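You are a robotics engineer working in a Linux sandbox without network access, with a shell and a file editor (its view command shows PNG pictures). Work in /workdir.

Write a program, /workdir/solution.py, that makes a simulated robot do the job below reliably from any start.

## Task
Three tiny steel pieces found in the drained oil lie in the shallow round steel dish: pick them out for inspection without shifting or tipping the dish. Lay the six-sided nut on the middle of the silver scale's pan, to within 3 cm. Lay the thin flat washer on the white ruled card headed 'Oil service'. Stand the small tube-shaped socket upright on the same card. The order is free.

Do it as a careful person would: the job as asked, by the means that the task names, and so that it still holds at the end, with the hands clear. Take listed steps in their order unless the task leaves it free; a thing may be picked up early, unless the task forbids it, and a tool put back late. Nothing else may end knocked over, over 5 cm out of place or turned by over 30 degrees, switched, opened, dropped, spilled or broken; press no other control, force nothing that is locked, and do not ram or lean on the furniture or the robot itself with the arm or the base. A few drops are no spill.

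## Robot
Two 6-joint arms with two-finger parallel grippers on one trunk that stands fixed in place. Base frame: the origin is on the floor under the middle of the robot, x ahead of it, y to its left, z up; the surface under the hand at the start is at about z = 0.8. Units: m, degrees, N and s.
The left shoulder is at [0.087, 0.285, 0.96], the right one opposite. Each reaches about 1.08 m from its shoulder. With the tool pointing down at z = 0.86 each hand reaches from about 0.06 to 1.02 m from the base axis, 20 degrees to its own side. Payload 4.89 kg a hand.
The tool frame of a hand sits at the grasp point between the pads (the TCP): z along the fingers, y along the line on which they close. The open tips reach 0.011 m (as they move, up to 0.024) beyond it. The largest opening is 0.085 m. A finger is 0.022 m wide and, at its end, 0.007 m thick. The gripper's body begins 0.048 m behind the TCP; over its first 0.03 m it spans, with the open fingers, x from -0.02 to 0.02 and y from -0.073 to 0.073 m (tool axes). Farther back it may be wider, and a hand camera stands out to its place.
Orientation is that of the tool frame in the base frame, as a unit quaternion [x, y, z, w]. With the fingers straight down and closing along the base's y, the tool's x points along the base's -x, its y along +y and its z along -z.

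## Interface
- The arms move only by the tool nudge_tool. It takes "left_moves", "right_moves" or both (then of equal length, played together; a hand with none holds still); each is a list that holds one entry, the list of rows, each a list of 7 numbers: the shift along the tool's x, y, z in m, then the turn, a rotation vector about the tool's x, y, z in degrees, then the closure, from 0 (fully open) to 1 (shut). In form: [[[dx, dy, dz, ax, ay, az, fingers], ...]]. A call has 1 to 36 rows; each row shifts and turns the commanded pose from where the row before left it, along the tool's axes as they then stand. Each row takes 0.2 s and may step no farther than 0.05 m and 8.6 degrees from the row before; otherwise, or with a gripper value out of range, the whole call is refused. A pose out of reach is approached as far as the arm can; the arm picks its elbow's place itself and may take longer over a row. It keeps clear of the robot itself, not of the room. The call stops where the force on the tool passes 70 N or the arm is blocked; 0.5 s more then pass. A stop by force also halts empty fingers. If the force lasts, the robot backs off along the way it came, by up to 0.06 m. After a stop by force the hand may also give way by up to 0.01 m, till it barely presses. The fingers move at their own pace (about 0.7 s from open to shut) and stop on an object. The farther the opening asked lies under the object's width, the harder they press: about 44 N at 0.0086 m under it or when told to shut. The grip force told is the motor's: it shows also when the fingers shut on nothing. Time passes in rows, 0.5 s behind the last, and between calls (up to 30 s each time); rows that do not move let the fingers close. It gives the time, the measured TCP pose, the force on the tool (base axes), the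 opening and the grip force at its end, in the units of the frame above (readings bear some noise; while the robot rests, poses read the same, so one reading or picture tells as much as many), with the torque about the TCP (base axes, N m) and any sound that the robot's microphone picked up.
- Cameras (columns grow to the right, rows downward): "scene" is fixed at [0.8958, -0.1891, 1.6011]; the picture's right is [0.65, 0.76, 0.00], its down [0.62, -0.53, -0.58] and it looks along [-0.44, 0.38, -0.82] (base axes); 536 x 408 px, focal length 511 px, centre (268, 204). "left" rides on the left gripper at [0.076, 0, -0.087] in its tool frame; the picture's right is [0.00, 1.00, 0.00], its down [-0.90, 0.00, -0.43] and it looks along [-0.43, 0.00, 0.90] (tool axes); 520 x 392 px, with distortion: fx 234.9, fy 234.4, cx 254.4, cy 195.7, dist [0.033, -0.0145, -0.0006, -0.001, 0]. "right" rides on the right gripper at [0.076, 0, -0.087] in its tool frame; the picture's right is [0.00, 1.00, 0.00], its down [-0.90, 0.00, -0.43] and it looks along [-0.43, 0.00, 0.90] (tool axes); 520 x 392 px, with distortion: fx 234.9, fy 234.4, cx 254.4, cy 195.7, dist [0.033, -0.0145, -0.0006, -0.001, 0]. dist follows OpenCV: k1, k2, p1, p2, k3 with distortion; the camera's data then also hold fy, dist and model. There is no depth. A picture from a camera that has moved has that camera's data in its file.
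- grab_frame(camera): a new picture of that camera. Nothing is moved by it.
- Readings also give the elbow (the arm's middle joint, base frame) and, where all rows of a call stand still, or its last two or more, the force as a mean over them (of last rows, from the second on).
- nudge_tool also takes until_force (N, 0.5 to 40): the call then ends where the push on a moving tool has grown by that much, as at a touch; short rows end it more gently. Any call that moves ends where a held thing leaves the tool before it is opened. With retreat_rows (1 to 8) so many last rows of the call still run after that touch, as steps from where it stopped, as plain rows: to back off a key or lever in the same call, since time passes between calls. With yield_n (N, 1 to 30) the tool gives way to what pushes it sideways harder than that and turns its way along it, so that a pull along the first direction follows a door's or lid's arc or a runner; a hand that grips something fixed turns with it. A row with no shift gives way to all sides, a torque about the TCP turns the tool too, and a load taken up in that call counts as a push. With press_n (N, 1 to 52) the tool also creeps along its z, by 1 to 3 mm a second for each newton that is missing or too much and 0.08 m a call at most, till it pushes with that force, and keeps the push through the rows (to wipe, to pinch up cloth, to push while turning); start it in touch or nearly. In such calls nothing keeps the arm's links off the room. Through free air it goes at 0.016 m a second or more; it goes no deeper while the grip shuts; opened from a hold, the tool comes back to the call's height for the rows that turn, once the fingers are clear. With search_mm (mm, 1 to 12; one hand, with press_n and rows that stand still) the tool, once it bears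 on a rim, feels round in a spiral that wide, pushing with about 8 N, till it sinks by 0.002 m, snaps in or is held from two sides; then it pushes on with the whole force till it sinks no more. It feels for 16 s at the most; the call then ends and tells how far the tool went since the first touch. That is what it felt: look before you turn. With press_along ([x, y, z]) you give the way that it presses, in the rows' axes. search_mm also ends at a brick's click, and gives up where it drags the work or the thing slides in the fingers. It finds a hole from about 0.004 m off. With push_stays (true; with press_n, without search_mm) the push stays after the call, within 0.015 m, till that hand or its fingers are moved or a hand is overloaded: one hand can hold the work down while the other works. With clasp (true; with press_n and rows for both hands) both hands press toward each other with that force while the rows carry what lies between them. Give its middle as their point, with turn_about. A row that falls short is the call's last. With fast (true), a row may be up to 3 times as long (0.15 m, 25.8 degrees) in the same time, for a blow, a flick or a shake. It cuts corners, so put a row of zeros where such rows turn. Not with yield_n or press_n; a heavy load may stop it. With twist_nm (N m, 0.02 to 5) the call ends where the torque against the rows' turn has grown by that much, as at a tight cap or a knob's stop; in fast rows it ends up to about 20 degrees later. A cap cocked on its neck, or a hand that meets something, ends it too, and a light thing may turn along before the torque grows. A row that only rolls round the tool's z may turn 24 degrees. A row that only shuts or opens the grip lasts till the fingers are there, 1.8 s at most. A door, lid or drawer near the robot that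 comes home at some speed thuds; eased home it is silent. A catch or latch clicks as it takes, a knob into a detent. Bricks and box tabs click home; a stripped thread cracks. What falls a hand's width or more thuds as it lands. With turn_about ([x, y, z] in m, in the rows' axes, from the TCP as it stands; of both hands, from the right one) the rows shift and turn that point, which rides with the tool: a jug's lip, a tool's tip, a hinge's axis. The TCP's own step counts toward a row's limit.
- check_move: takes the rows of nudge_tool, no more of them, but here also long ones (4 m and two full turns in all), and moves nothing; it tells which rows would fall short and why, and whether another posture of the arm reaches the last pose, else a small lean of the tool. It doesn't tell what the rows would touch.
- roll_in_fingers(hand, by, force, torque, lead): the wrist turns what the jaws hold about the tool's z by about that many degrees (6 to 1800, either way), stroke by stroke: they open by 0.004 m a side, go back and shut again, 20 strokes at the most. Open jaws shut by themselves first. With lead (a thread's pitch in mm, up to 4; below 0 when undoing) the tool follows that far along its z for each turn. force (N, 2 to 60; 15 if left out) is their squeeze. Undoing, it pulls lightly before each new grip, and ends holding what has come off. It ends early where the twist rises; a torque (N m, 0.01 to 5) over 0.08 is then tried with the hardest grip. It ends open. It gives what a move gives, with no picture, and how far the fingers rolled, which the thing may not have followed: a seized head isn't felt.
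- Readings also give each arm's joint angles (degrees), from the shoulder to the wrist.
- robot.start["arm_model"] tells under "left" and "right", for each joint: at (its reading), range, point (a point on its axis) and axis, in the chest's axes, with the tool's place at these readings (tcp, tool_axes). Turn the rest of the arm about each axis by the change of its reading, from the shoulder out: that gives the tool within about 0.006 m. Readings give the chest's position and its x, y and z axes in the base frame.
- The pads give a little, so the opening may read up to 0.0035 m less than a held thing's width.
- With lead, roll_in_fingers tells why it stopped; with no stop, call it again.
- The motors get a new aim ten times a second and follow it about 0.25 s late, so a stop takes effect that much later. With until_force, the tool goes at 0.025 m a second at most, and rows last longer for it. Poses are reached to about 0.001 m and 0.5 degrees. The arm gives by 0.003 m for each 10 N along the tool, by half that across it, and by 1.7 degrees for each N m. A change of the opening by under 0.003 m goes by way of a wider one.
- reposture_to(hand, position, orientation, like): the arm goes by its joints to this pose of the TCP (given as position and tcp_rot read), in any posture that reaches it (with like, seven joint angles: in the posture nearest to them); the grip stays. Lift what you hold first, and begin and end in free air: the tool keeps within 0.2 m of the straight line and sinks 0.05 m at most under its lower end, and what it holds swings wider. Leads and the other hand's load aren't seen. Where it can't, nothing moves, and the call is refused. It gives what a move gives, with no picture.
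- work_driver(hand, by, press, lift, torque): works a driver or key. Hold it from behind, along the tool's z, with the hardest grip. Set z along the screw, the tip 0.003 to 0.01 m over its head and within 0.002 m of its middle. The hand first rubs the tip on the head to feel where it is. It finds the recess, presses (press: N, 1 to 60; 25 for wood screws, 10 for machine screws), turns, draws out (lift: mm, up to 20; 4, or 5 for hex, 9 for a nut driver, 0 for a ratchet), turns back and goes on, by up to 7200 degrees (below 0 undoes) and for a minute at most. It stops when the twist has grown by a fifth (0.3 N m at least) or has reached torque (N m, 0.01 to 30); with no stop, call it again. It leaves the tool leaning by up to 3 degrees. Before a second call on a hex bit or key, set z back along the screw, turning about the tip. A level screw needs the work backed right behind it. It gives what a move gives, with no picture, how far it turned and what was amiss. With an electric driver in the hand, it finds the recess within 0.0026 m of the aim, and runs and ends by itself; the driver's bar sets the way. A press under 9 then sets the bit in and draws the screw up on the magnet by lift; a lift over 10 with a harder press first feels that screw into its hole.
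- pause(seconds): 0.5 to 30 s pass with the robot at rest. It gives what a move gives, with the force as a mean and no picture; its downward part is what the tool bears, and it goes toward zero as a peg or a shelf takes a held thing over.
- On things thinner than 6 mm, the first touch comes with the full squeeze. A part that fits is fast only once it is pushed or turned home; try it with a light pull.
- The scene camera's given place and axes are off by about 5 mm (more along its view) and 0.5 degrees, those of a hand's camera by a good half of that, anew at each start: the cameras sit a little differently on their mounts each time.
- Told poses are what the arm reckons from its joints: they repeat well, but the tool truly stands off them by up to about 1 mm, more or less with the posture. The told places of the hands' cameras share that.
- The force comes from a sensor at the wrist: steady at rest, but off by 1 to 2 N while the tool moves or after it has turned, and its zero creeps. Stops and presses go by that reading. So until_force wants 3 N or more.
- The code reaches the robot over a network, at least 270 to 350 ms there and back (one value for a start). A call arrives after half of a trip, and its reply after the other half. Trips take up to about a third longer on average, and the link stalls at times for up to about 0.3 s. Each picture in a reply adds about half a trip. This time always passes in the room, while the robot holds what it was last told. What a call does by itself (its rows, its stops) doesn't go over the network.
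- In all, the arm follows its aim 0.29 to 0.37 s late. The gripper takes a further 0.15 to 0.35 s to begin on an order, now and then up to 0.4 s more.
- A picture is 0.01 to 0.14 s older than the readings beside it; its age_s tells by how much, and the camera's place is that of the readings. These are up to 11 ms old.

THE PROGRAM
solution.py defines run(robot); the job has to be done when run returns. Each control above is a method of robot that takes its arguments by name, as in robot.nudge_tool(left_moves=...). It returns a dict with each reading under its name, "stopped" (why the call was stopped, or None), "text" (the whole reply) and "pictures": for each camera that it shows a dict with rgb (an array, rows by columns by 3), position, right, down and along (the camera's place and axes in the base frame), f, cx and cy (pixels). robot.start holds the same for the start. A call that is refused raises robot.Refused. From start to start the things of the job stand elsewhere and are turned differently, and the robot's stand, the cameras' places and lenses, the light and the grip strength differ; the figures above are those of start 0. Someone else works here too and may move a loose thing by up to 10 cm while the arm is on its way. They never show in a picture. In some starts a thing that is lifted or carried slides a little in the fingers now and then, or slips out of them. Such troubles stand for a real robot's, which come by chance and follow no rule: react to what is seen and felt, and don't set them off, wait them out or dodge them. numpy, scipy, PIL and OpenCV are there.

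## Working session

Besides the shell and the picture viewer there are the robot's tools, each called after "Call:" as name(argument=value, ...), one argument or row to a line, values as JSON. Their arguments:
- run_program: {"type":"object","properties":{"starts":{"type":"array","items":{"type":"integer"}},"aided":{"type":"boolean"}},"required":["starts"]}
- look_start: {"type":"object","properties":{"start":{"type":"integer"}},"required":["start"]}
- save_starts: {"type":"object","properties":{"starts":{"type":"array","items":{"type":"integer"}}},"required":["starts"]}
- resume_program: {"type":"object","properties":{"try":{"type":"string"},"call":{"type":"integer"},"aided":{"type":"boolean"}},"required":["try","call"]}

Start 0 reads:
clock: 0.0
left_position: [0.4322, 0.3565, 1.0445]
left_tcp_rot: [0.001, 1.0, 0.0, 0.001]
left_force: [0.0, 0.0, 0.0]
left_torque: [0.0, 0.0, 0.0]
left_width: 0.0852
left_finger_force: 0.0
left_joint angles: [-11.1, -18.0, 0.0, 119.5, 101.5, 90.0, -11.2]
left_elbow: [-0.0679, 0.388, 1.3639]
right_position: [0.5442, -0.1339, 1.0626]
right_tcp_rot: [0.0, 1.0, 0.001, 0.001]
right_force: [0.0, 0.0, 0.0]
right_torque: [0.0, 0.0, 0.0]
right_width: 0.0852
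right_finger_force: 0.0
right_joint angles: [16.8, 8.3, 0.0, 93.0, 101.4, 89.9, 16.8]
right_elbow: [0.1161, -0.396, 1.3809]
chest position: [-0.0001, 0.0001, 0.9602]
chest axes: [[1.0, -0.0002, 0.0], [0.0002, 1.0, 0.0], [0.0, 0.0, 1.0]]
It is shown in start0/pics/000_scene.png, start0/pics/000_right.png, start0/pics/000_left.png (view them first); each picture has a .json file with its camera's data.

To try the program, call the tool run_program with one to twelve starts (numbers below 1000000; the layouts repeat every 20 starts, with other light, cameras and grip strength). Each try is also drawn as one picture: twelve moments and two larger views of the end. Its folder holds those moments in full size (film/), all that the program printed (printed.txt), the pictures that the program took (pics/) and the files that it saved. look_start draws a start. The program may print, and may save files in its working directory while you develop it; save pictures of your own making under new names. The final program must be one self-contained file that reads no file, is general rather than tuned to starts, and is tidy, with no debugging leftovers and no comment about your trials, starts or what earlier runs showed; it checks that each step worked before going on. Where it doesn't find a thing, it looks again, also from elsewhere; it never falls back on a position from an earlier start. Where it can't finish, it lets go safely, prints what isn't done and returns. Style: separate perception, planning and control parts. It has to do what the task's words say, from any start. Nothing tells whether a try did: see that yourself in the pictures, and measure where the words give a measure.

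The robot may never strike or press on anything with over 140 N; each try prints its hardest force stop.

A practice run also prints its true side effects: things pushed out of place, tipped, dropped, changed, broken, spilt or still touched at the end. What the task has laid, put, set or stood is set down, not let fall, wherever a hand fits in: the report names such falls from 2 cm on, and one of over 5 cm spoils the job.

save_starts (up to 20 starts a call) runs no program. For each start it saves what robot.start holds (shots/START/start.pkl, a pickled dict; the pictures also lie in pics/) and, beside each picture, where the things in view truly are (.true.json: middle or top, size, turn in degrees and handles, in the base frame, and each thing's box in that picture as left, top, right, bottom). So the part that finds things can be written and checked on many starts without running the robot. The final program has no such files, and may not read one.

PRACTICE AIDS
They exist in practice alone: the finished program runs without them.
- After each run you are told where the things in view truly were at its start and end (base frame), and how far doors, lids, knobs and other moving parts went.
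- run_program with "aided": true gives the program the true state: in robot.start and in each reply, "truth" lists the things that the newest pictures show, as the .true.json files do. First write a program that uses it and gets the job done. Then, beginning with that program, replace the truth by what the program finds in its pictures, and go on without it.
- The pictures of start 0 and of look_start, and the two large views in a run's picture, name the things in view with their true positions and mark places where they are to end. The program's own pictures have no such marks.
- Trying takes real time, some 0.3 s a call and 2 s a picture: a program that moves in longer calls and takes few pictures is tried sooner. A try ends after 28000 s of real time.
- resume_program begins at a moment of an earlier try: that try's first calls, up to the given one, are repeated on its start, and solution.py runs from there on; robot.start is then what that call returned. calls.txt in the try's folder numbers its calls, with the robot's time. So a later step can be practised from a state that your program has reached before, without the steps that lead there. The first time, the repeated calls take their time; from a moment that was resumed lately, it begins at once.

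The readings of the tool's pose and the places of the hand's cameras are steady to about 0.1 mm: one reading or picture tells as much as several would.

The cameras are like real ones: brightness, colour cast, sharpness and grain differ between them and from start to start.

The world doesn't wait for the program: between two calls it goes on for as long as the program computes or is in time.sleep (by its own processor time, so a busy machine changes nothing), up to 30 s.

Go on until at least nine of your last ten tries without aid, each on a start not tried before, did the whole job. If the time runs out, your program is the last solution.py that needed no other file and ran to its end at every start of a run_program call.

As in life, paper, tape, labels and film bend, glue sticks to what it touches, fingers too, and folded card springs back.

```bash
cd /workdir; ls -laR . | head -50; cat start0/pics/*.json; nproc; python -V
```

```text
.:
total 16
drwxr-xr-x  4 agent agent 4096 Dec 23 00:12 .
drwxr-xr-x 22 root  root  4096 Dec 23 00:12 ..
drwxr-xr-x  2 agent agent 4096 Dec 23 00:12 pics
drwxr-xr-x  3 agent agent 4096 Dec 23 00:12 start0

./pics:
total 8
drwxr-xr-x 2 agent agent 4096 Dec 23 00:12 .
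drwxr-xr-x 4 agent agent 4096 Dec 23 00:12 ..

./start0:
total 12
drwxr-xr-x 3 agent agent 4096 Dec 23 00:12 .
drwxr-xr-x 4 agent agent 4096 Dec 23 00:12 ..
drwxr-xr-x 2 agent agent 4096 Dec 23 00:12 pics

./start0/pics:
total 844
drwxr-xr-x 2 agent agent   4096 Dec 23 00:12 .
drwxr-xr-x 3 agent agent   4096 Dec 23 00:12 ..
-rw-r--r-- 1 agent agent    270 Jan  1  1970 000_left.json
-rw-r--r-- 1 agent agent 263588 Jan  1  1970 000_left.png
-rw-r--r-- 1 agent agent    274 Jan  1  1970 000_right.json
-rw-r--r-- 1 agent agent 270963 Jan  1  1970 000_right.png
-rw-r--r-- 1 agent agent    195 Jan  1  1970 000_scene.json
-rw-r--r-- 1 agent agent 302210 Jan  1  1970 000_scene.png
{"position": [0.3557, 0.3566, 1.1309], "right": [0.0012, 1.0, 0.002], "down": [0.9016, -0.0019, 0.4326], "along": [0.4326, 0.0013, -0.9016], "f": 234.9, "cx": 254.4, "cy": 195.7, "fy": 234.4, "dist": [0.033, -0.0145, -0.0006, -0.001, 0], "model": "radial", "age_s": 0.1}{"position": [0.4677, -0.1351, 1.1496], "right": [-0.0007, 1.0, 0.0029], "down": [0.9011, -0.0006, 0.4336], "along": [0.4336, 0.003, -0.9011], "f": 234.9, "cx": 254.4, "cy": 195.7, "fy": 234.4, "dist": [0.033, -0.0145, -0.0006, -0.001, 0], "model": "radial", "age_s": 0.098}{"position": [0.8958, -0.1891, 1.6011], "right": [0.652, 0.7582, 0.0], "down": [0.6182, -0.5316, -0.579], "along": [-0.439, 0.3775, -0.8154], "f": 511.4, "cx": 268.0, "cy": 204.0, "age_s": 0.104}2
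Python 3.13.15
```

View /workdir/start0/pics/000_scene.png

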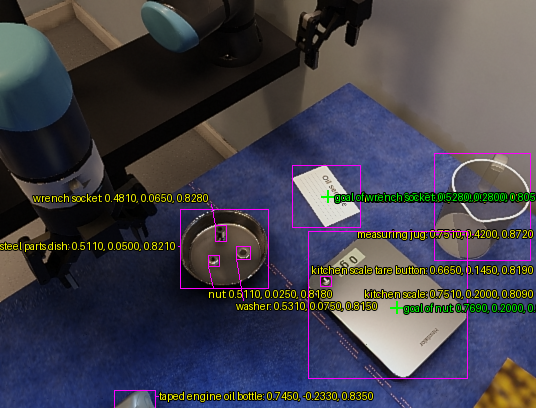

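View /workdir/start0/pics/000_right.png

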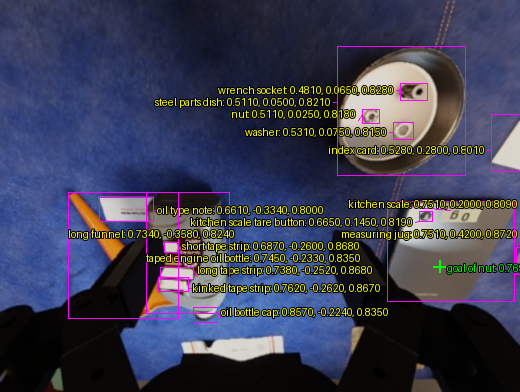

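View /workdir/start0/pics/000_left.png

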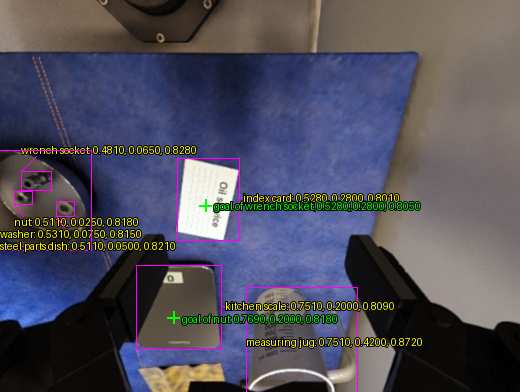

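Call:
save_starts(
  starts=[0,1,2,3,4,5,6,7,8,9,10,11,12,13,14,15,16,17,18,19],
)

```text
shots/0: start.pkl, pics/000_scene.true.json, pics/000_right.true.json, pics/000_left.true.json
shots/1: start.pkl, pics/000_scene.true.json, pics/000_right.true.json, pics/000_left.true.json
shots/2: start.pkl, pics/000_scene.true.json, pics/000_right.true.json, pics/000_left.true.json
shots/3: start.pkl, pics/000_scene.true.json, pics/000_right.true.json, pics/000_left.true.json
shots/4: start.pkl, pics/000_scene.true.json, pics/000_right.true.json, pics/000_left.true.json
shots/5: start.pkl, pics/000_scene.true.json, pics/000_right.true.json, pics/000_left.true.json
shots/6: start.pkl, pics/000_scene.true.json, pics/000_right.true.json, pics/000_left.true.json
shots/7: start.pkl, pics/000_scene.true.json, pics/000_right.true.json, pics/000_left.true.json
shots/8: start.pkl, pics/000_scene.true.json, pics/000_right.true.json, pics/000_left.true.json
shots/9: start.pkl, pics/000_scene.true.json, pics/000_right.true.json, pics/000_left.true.json
shots/10: start.pkl, pics/000_scene.true.json, pics/000_right.true.json, pics/000_left.true.json
shots/11: start.pkl, pics/000_scene.true.json, pics/000_right.true.json, pics/000_left.true.json
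shots/12: start.pkl, pics/000_scene.true.json, pics/000_right.true.json, pics/000_left.true.json
shots/13: start.pkl, pics/000_scene.true.json, pics/000_right.true.json, pics/000_left.true.json
shots/14: start.pkl, pics/000_scene.true.json, pics/000_right.true.json, pics/000_left.true.json
shots/15: start.pkl, pics/000_scene.true.json, pics/000_right.true.json, pics/000_left.true.json
shots/16: start.pkl, pics/000_scene.true.json, pics/000_right.true.json, pics/000_left.true.json
shots/17: start.pkl, pics/000_scene.true.json, pics/000_right.true.json, pics/000_left.true.json
shots/18: start.pkl, pics/000_scene.true.json, pics/000_right.true.json, pics/000_left.true.json
shots/19: start.pkl, pics/000_scene.true.json, pics/000_right.true.json, pics/000_left.true.json
```

```bash
cd /workdir; ls shots/0/pics; cat shots/0/pics/000_scene.true.json; echo; cat shots/0/pics/000_right.true.json; python -c "
import pickle
s=pickle.load(open('shots/0/start.pkl','rb'))
for k,v in s.items():
    if k=='pictures':
        for c,p in v.items(): print(c,{a:(b if a!='rgb' else b.shape) for a,b in p.items()})
    else: print(k,':',v)
"; pip list 2>/dev/null
```

```text
000_left.json
000_left.png
000_left.true.json
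000_right.json
000_right.png
000_right.true.json
000_scene.json
000_scene.png
000_scene.true.json
{"time_s": 0.0, "things": [{"name": "nut", "centre": [0.511, 0.025, 0.818], "size": [0.019, 0.016, 0.008], "yaw": -90.0, "tilt": 0, "foot_top_z": [0.814, 0.822], "box": [208, 255, 219, 266]}, {"name": "kitchen scale pan", "top": [0.769, 0.2, 0.818], "size": [0.146, 0.14], "yaw": -90.0}, {"name": "washer", "centre": [0.531, 0.075, 0.815], "size": [0.024, 0.024, 0.003], "yaw": -90.0, "tilt": 0, "foot_top_z": [0.814, 0.817], "box": [236, 246, 250, 259]}, {"name": "index card", "centre": [0.528, 0.28, 0.801], "size": [0.127, 0.076, 0.002], "yaw": -14.0, "tilt": 0, "foot_top_z": [0.8, 0.802], "box": [292, 165, 360, 227]}, {"name": "wrench socket", "centre": [0.481, 0.065, 0.828], "size": [0.018, 0.018, 0.028], "yaw": -90.0, "tilt": 0, "foot_top_z": [0.814, 0.842], "box": [215, 225, 226, 241]}, {"name": "steel parts dish", "centre": [0.511, 0.05, 0.821], "size": [0.15, 0.146, 0.042], "yaw": -90.0, "tilt": 0, "foot_top_z": [0.8, 0.842], "box": [180, 209, 268, 288]}, {"name": "short tape strip", "centre": [0.687, -0.26, 0.868], "size": [0.032, 0.019, 0.001], "yaw": -93.0, "tilt": 0, "foot_top_z": [0.867, 0.868]}, {"name": "long tape strip", "centre": [0.738, -0.252, 0.868], "size": [0.052, 0.024, 0.001], "yaw": -93.0, "tilt": 0, "foot_top_z": [0.867, 0.868]}, {"name": "taped engine oil bottle", "centre": [0.745, -0.233, 0.835], "size": [0.112, 0.07, 0.238], "yaw": -93.0, "tilt": 90, "foot_top_z": [0.8, 0.87], "box": [114, 390, 155, 408]}, {"name": "kinked tape strip", "centre": [0.762, -0.262, 0.867], "size": [0.047, 0.024, 0.005], "yaw": -93.0, "tilt": 1, "foot_top_z": [0.863, 0.87]}, {"name": "oil type note", "centre": [0.661, -0.334, 0.8], "corners": [[0.683, -0.383, 0.8], [0.684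, -0.287, 0.8], [0.639, -0.286, 0.8], [0.638, -0.382, 0.802]], "top_z": 0.802, "own_corners": [[0.639, -0.286, 0.8], [0.638, -0.382, 0.802], [0.683, -0.383, 0.8], [0.684, -0.287, 0.8]], "lies_open": 1.0}, {"name": "measuring jug", "centre": [0.751, 0.42, 0.872], "size": [0.173, 0.12, 0.145], "yaw": 110.0, "tilt": 0, "foot_top_z": [0.8, 0.945], "handles": [[0.724, 0.495, 0.88]], "box": [434, 153, 530, 260]}, {"name": "long funnel", "centre": [0.734, -0.358, 0.824], "size": [0.092, 0.08, 0.242], "yaw": 118.0, "tilt": 81, "foot_top_z": [0.766, 0.882]}, {"name": "kitchen scale tare button", "centre": [0.665, 0.145, 0.819], "handles": [[0.665, 0.145, 0.821]], "moves": "slides", "axis": [0.0, 0.0, -1.0], "now": -0.0, "shut_open": [0.0, 0.002], "box": [320, 276, 331, 286]}, {"name": "oil bottle cap", "centre": [0.857, -0.224, 0.835], "size": [0.042, 0.042, 0.023], "yaw": -93.0, "tilt": 90, "foot_top_z": [0.814, 0.856]}, {"name": "kitchen scale", "centre": [0.751, 0.2, 0.809], "size": [0.17, 0.22, 0.018], "yaw": -90.0, "tilt": 0, "foot_top_z": [0.8, 0.818], "box": [308, 231, 467, 378]}]}
{"time_s": 0.0, "things": [{"name": "nut", "centre": [0.511, 0.025, 0.818], "size": [0.019, 0.016, 0.008], "yaw": -90.0, "tilt": 0, "foot_top_z": [0.814, 0.822], "box": [362, 109, 379, 123]}, {"name": "kitchen scale pan", "top": [0.769, 0.2, 0.818], "size": [0.146, 0.14], "yaw": -90.0}, {"name": "washer", "centre": [0.531, 0.075, 0.815], "size": [0.024, 0.024, 0.003], "yaw": -90.0, "tilt": 0, "foot_top_z": [0.814, 0.817], "box": [393, 122, 413, 139]}, {"name": "index card", "centre": [0.528, 0.28, 0.801], "size": [0.127, 0.076, 0.002], "yaw": -14.0, "tilt": 0, "foot_top_z": [0.8, 0.802], "box": [491, 114, 524, 171]}, {"name": "wrench socket", "centre": [0.481, 0.065, 0.828], "size": [0.018, 0.018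, 0.028], "yaw": -90.0, "tilt": 0, "foot_top_z": [0.814, 0.842], "box": [400, 83, 427, 100]}, {"name": "steel parts dish", "centre": [0.511, 0.05, 0.821], "size": [0.15, 0.146, 0.042], "yaw": -90.0, "tilt": 0, "foot_top_z": [0.8, 0.842], "box": [337, 46, 465, 175]}, {"name": "short tape strip", "centre": [0.687, -0.26, 0.868], "size": [0.032, 0.019, 0.001], "yaw": -93.0, "tilt": 0, "foot_top_z": [0.867, 0.868], "box": [164, 242, 178, 252]}, {"name": "long tape strip", "centre": [0.738, -0.252, 0.868], "size": [0.052, 0.024, 0.001], "yaw": -93.0, "tilt": 0, "foot_top_z": [0.867, 0.868], "box": [160, 267, 193, 279]}, {"name": "taped engine oil bottle", "centre": [0.745, -0.233, 0.835], "size": [0.112, 0.07, 0.238], "yaw": -93.0, "tilt": 90, "foot_top_z": [0.8, 0.87], "box": [146, 192, 229, 313]}, {"name": "kinked tape strip", "centre": [0.762, -0.262, 0.867], "size": [0.047, 0.024, 0.005], "yaw": -93.0, "tilt": 1, "foot_top_z": [0.863, 0.87], "box": [158, 277, 188, 291]}, {"name": "oil type note", "centre": [0.661, -0.334, 0.8], "corners": [[0.683, -0.383, 0.8], [0.684, -0.287, 0.8], [0.639, -0.286, 0.8], [0.638, -0.382, 0.802]], "top_z": 0.802, "own_corners": [[0.639, -0.286, 0.8], [0.638, -0.382, 0.802], [0.683, -0.383, 0.8], [0.684, -0.287, 0.8]], "lies_open": 1.0, "box": [99, 197, 153, 221]}, {"name": "measuring jug", "centre": [0.751, 0.42, 0.872], "size": [0.173, 0.12, 0.145], "yaw": 110.0, "tilt": 0, "foot_top_z": [0.8, 0.945], "handles": [[0.724, 0.495, 0.88]], "box": [516, 247, 524, 274]}, {"name": "long funnel", "centre": [0.734, -0.358, 0.824], "size": [0.092, 0.08, 0.242], "yaw": 118.0, "tilt": 81, "foot_top_z": [0.766, 0.882], "box": [68, 192, 178, 318]}, {"name": "kitchen scale tare button", "centre": [0.665, 0.145, 0.819], "handles": [[0.665, 0.145, 0.821]],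 "moves": "slides", "axis": [0.0, 0.0, -1.0], "now": -0.0, "shut_open": [0.0, 0.002], "box": [419, 211, 432, 221]}, {"name": "oil bottle cap", "centre": [0.857, -0.224, 0.835], "size": [0.042, 0.042, 0.023], "yaw": -93.0, "tilt": 90, "foot_top_z": [0.814, 0.856], "box": [193, 307, 217, 322]}, {"name": "kitchen scale", "centre": [0.751, 0.2, 0.809], "size": [0.17, 0.22, 0.018], "yaw": -90.0, "tilt": 0, "foot_top_z": [0.8, 0.818], "box": [387, 201, 514, 301]}]}stopped : None
text : clock: 0.0
left_position: [0.4322, 0.3565, 1.0445]
left_tcp_rot: [0.001, 1.0, 0.0, 0.001]
left_force: [0.0, 0.0, 0.0]
left_torque: [0.0, 0.0, 0.0]
left_width: 0.0852
left_finger_force: 0.0
left_joint angles: [-11.1, -18.0, 0.0, 119.5, 101.5, 90.0, -11.2]
left_elbow: [-0.0679, 0.388, 1.3639]
right_position: [0.5442, -0.1339, 1.0626]
right_tcp_rot: [0.0, 1.0, 0.001, 0.001]
right_force: [0.0, 0.0, 0.0]
right_torque: [0.0, 0.0, 0.0]
right_width: 0.0852
right_finger_force: 0.0
right_joint angles: [16.8, 8.3, 0.0, 93.0, 101.4, 89.9, 16.8]
right_elbow: [0.1161, -0.396, 1.3809]
chest position: [-0.0001, 0.0001, 0.9602]
chest axes: [[1.0, -0.0002, 0.0], [0.0002, 1.0, 0.0], [0.0, 0.0, 1.0]]
clock : 0.0
left_position : [0.4322, 0.3565, 1.0445]
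left_tcp_rot : [0.001, 1.0, 0.0, 0.001]
left_force : [0.0, 0.0, 0.0]
left_torque : [0.0, 0.0, 0.0]
left_width : 0.0852
left_finger_force : 0.0
left_joint angles : [-11.1, -18.0, 0.0, 119.5, 101.5, 90.0, -11.2]
left_elbow : [-0.0679, 0.388, 1.3639]
right_position : [0.5442, -0.1339, 1.0626]
right_tcp_rot : [0.0, 1.0, 0.001, 0.001]
right_force : [0.0, 0.0, 0.0]
right_torque : [0.0, 0.0, 0.0]
right_width : 0.0852
right_finger_force : 0.0
right_joint angles : [16.8, 8.3, 0.0, 93.0, 101.4, 89.9, 16.8]
right_elbow : [0.1161, -0.396, 1.3809]
chest position : [-0.0001, 0.0001, 0.9602]
chest axes : [[1.0, -0.0002, 0.0], [0.0002, 1.0, 0.0], [0.0, 0.0, 1.0]]
scene {'position': array([ 0.8958, -0.1891,  1.6011]), 'right': array([0.652 , 0.7582, 0.    ]), 'down': array([ 0.6182, -0.5316, -0.579 ]), 'along': array([-0.439 ,  0.3775, -0.8154]), 'f': 511.4, 'cx': 268.0, 'cy': 204.0, 'age_s': 0.104, 'rgb': (408, 536, 3)}
right {'position': array([ 0.4677, -0.1351,  1.1496]), 'right': array([-7.0e-04,  1.0e+00,  2.9e-03]), 'down': array([ 9.011e-01, -6.000e-04,  4.336e-01]), 'along': array([ 0.4336,  0.003 , -0.9011]), 'f': 234.9, 'cx': 254.4, 'cy': 195.7, 'fy': 234.4, 'dist': array([ 0.033 , -0.0145, -0.0006, -0.001 ,  0.    ]), 'model': 'radial', 'age_s': 0.098, 'rgb': (392, 520, 3)}
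left {'position': array([0.3557, 0.3566, 1.1309]), 'right': array([0.0012, 1.    , 0.002 ]), 'down': array([ 0.9016, -0.0019,  0.4326]), 'along': array([ 0.4326,  0.0013, -0.9016]), 'f': 234.9, 'cx': 254.4, 'cy': 195.7, 'fy': 234.4, 'dist': array([ 0.033 , -0.0145, -0.0006, -0.001 ,  0.    ]), 'model': 'radial', 'age_s': 0.1, 'rgb': (392, 520, 3)}
arm_model : {'left': {'at': [-11.11, -18.05, 0.0, 119.47, 101.52, 90.02, -11.21], 'range': [[-170.0, 170.0], [-95.0, 112.0], [0.0, 0.0], [2.0, 164.0], [-66.0, 273.0], [-170.0, 170.0], [-175.0, 175.0]], 'point': [[0.06, 0.42, 0.0], [0.0866, 0.2846, 0.0], [0.0866, 0.2846, 0.0], [-0.0678, 0.3878, 0.4041], [0.3092, 0.4618, 0.3264], [0.3337, 0.3372, 0.3264], [0.4319, 0.3565, 0.2266]], 'axis': [[0.0, 0.0, -1.0], [-0.1927, 0.9813, 0.0], [0.0, 0.0, 0.0], [-0.1927, 0.9813, 0.0], [0.1927, -0.9813, 0.0], [0.9813, 0.1927, 0.0016], [-0.0014, -0.0007, 1.0]], 'slides': [False, False, False, False, False, False, False], 'tcp': [0.4321, 0.3566, 0.0845], 'tool_axes': [[-1.0, 0.0017, -0.0014], [0.0017, 1.0, 0.0007], [0.0014, 0.0007, -1.0]]}, 'right': {'at': [16.78, 8.25, 0.0, 93.0, 101.42, 89.93, 16.77], 'range': [[-170.0, 170.0], [-95.0, 112.0], [0.0, 0.0], [2.0, 164.0], [-66.0, 273.0], [-170.0, 170.0], [-175.0, 175.0]], 'point': [[0.06, -0.42, 0.0], [0.0202, -0.2879, 0.0], [0.0202, -0.2879, 0.0], [0.1164, -0.3957, 0.4206], [0.4845, -0.2847, 0.3441], [0.4478, -0.1631, 0.3441], [0.5438, -0.134, 0.2444]], 'axis': [[0.0, 0.0, 1.0], [-0.2887, 0.9574, 0.0], [0.0, 0.0, 0.0], [-0.2887, 0.9574, 0.0], [0.2887, -0.9574, 0.0], [-0.9574, -0.2887, -0.003], [0.0025, 0.002, -1.0]], 'slides': [False, False, False, False, False, False, False], 'tcp': [0.5442, -0.1338, 0.1024], 'tool_axes': [[-1.0, -0.0001, -0.0025], [-0.0001, 1.0, 0.002], [0.0025, 0.002, -1.0]]}}
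```

```bash
cd /workdir; mkdir -p dev; python -c "
from PIL import Image
for j in range(4):
  for cam in ['scene']:
    M=Image.new('RGB',(536*3,408*2))
    for i in range(6):
        n=j*6+i
        if n<20: M.paste(Image.open(f'shots/{n}/pics/000_{cam}.png'),(536*(i%3),408*(i//3)))
    M.save(f'dev/m_{cam}{j}.png')
"
```

```text
(no output)
```

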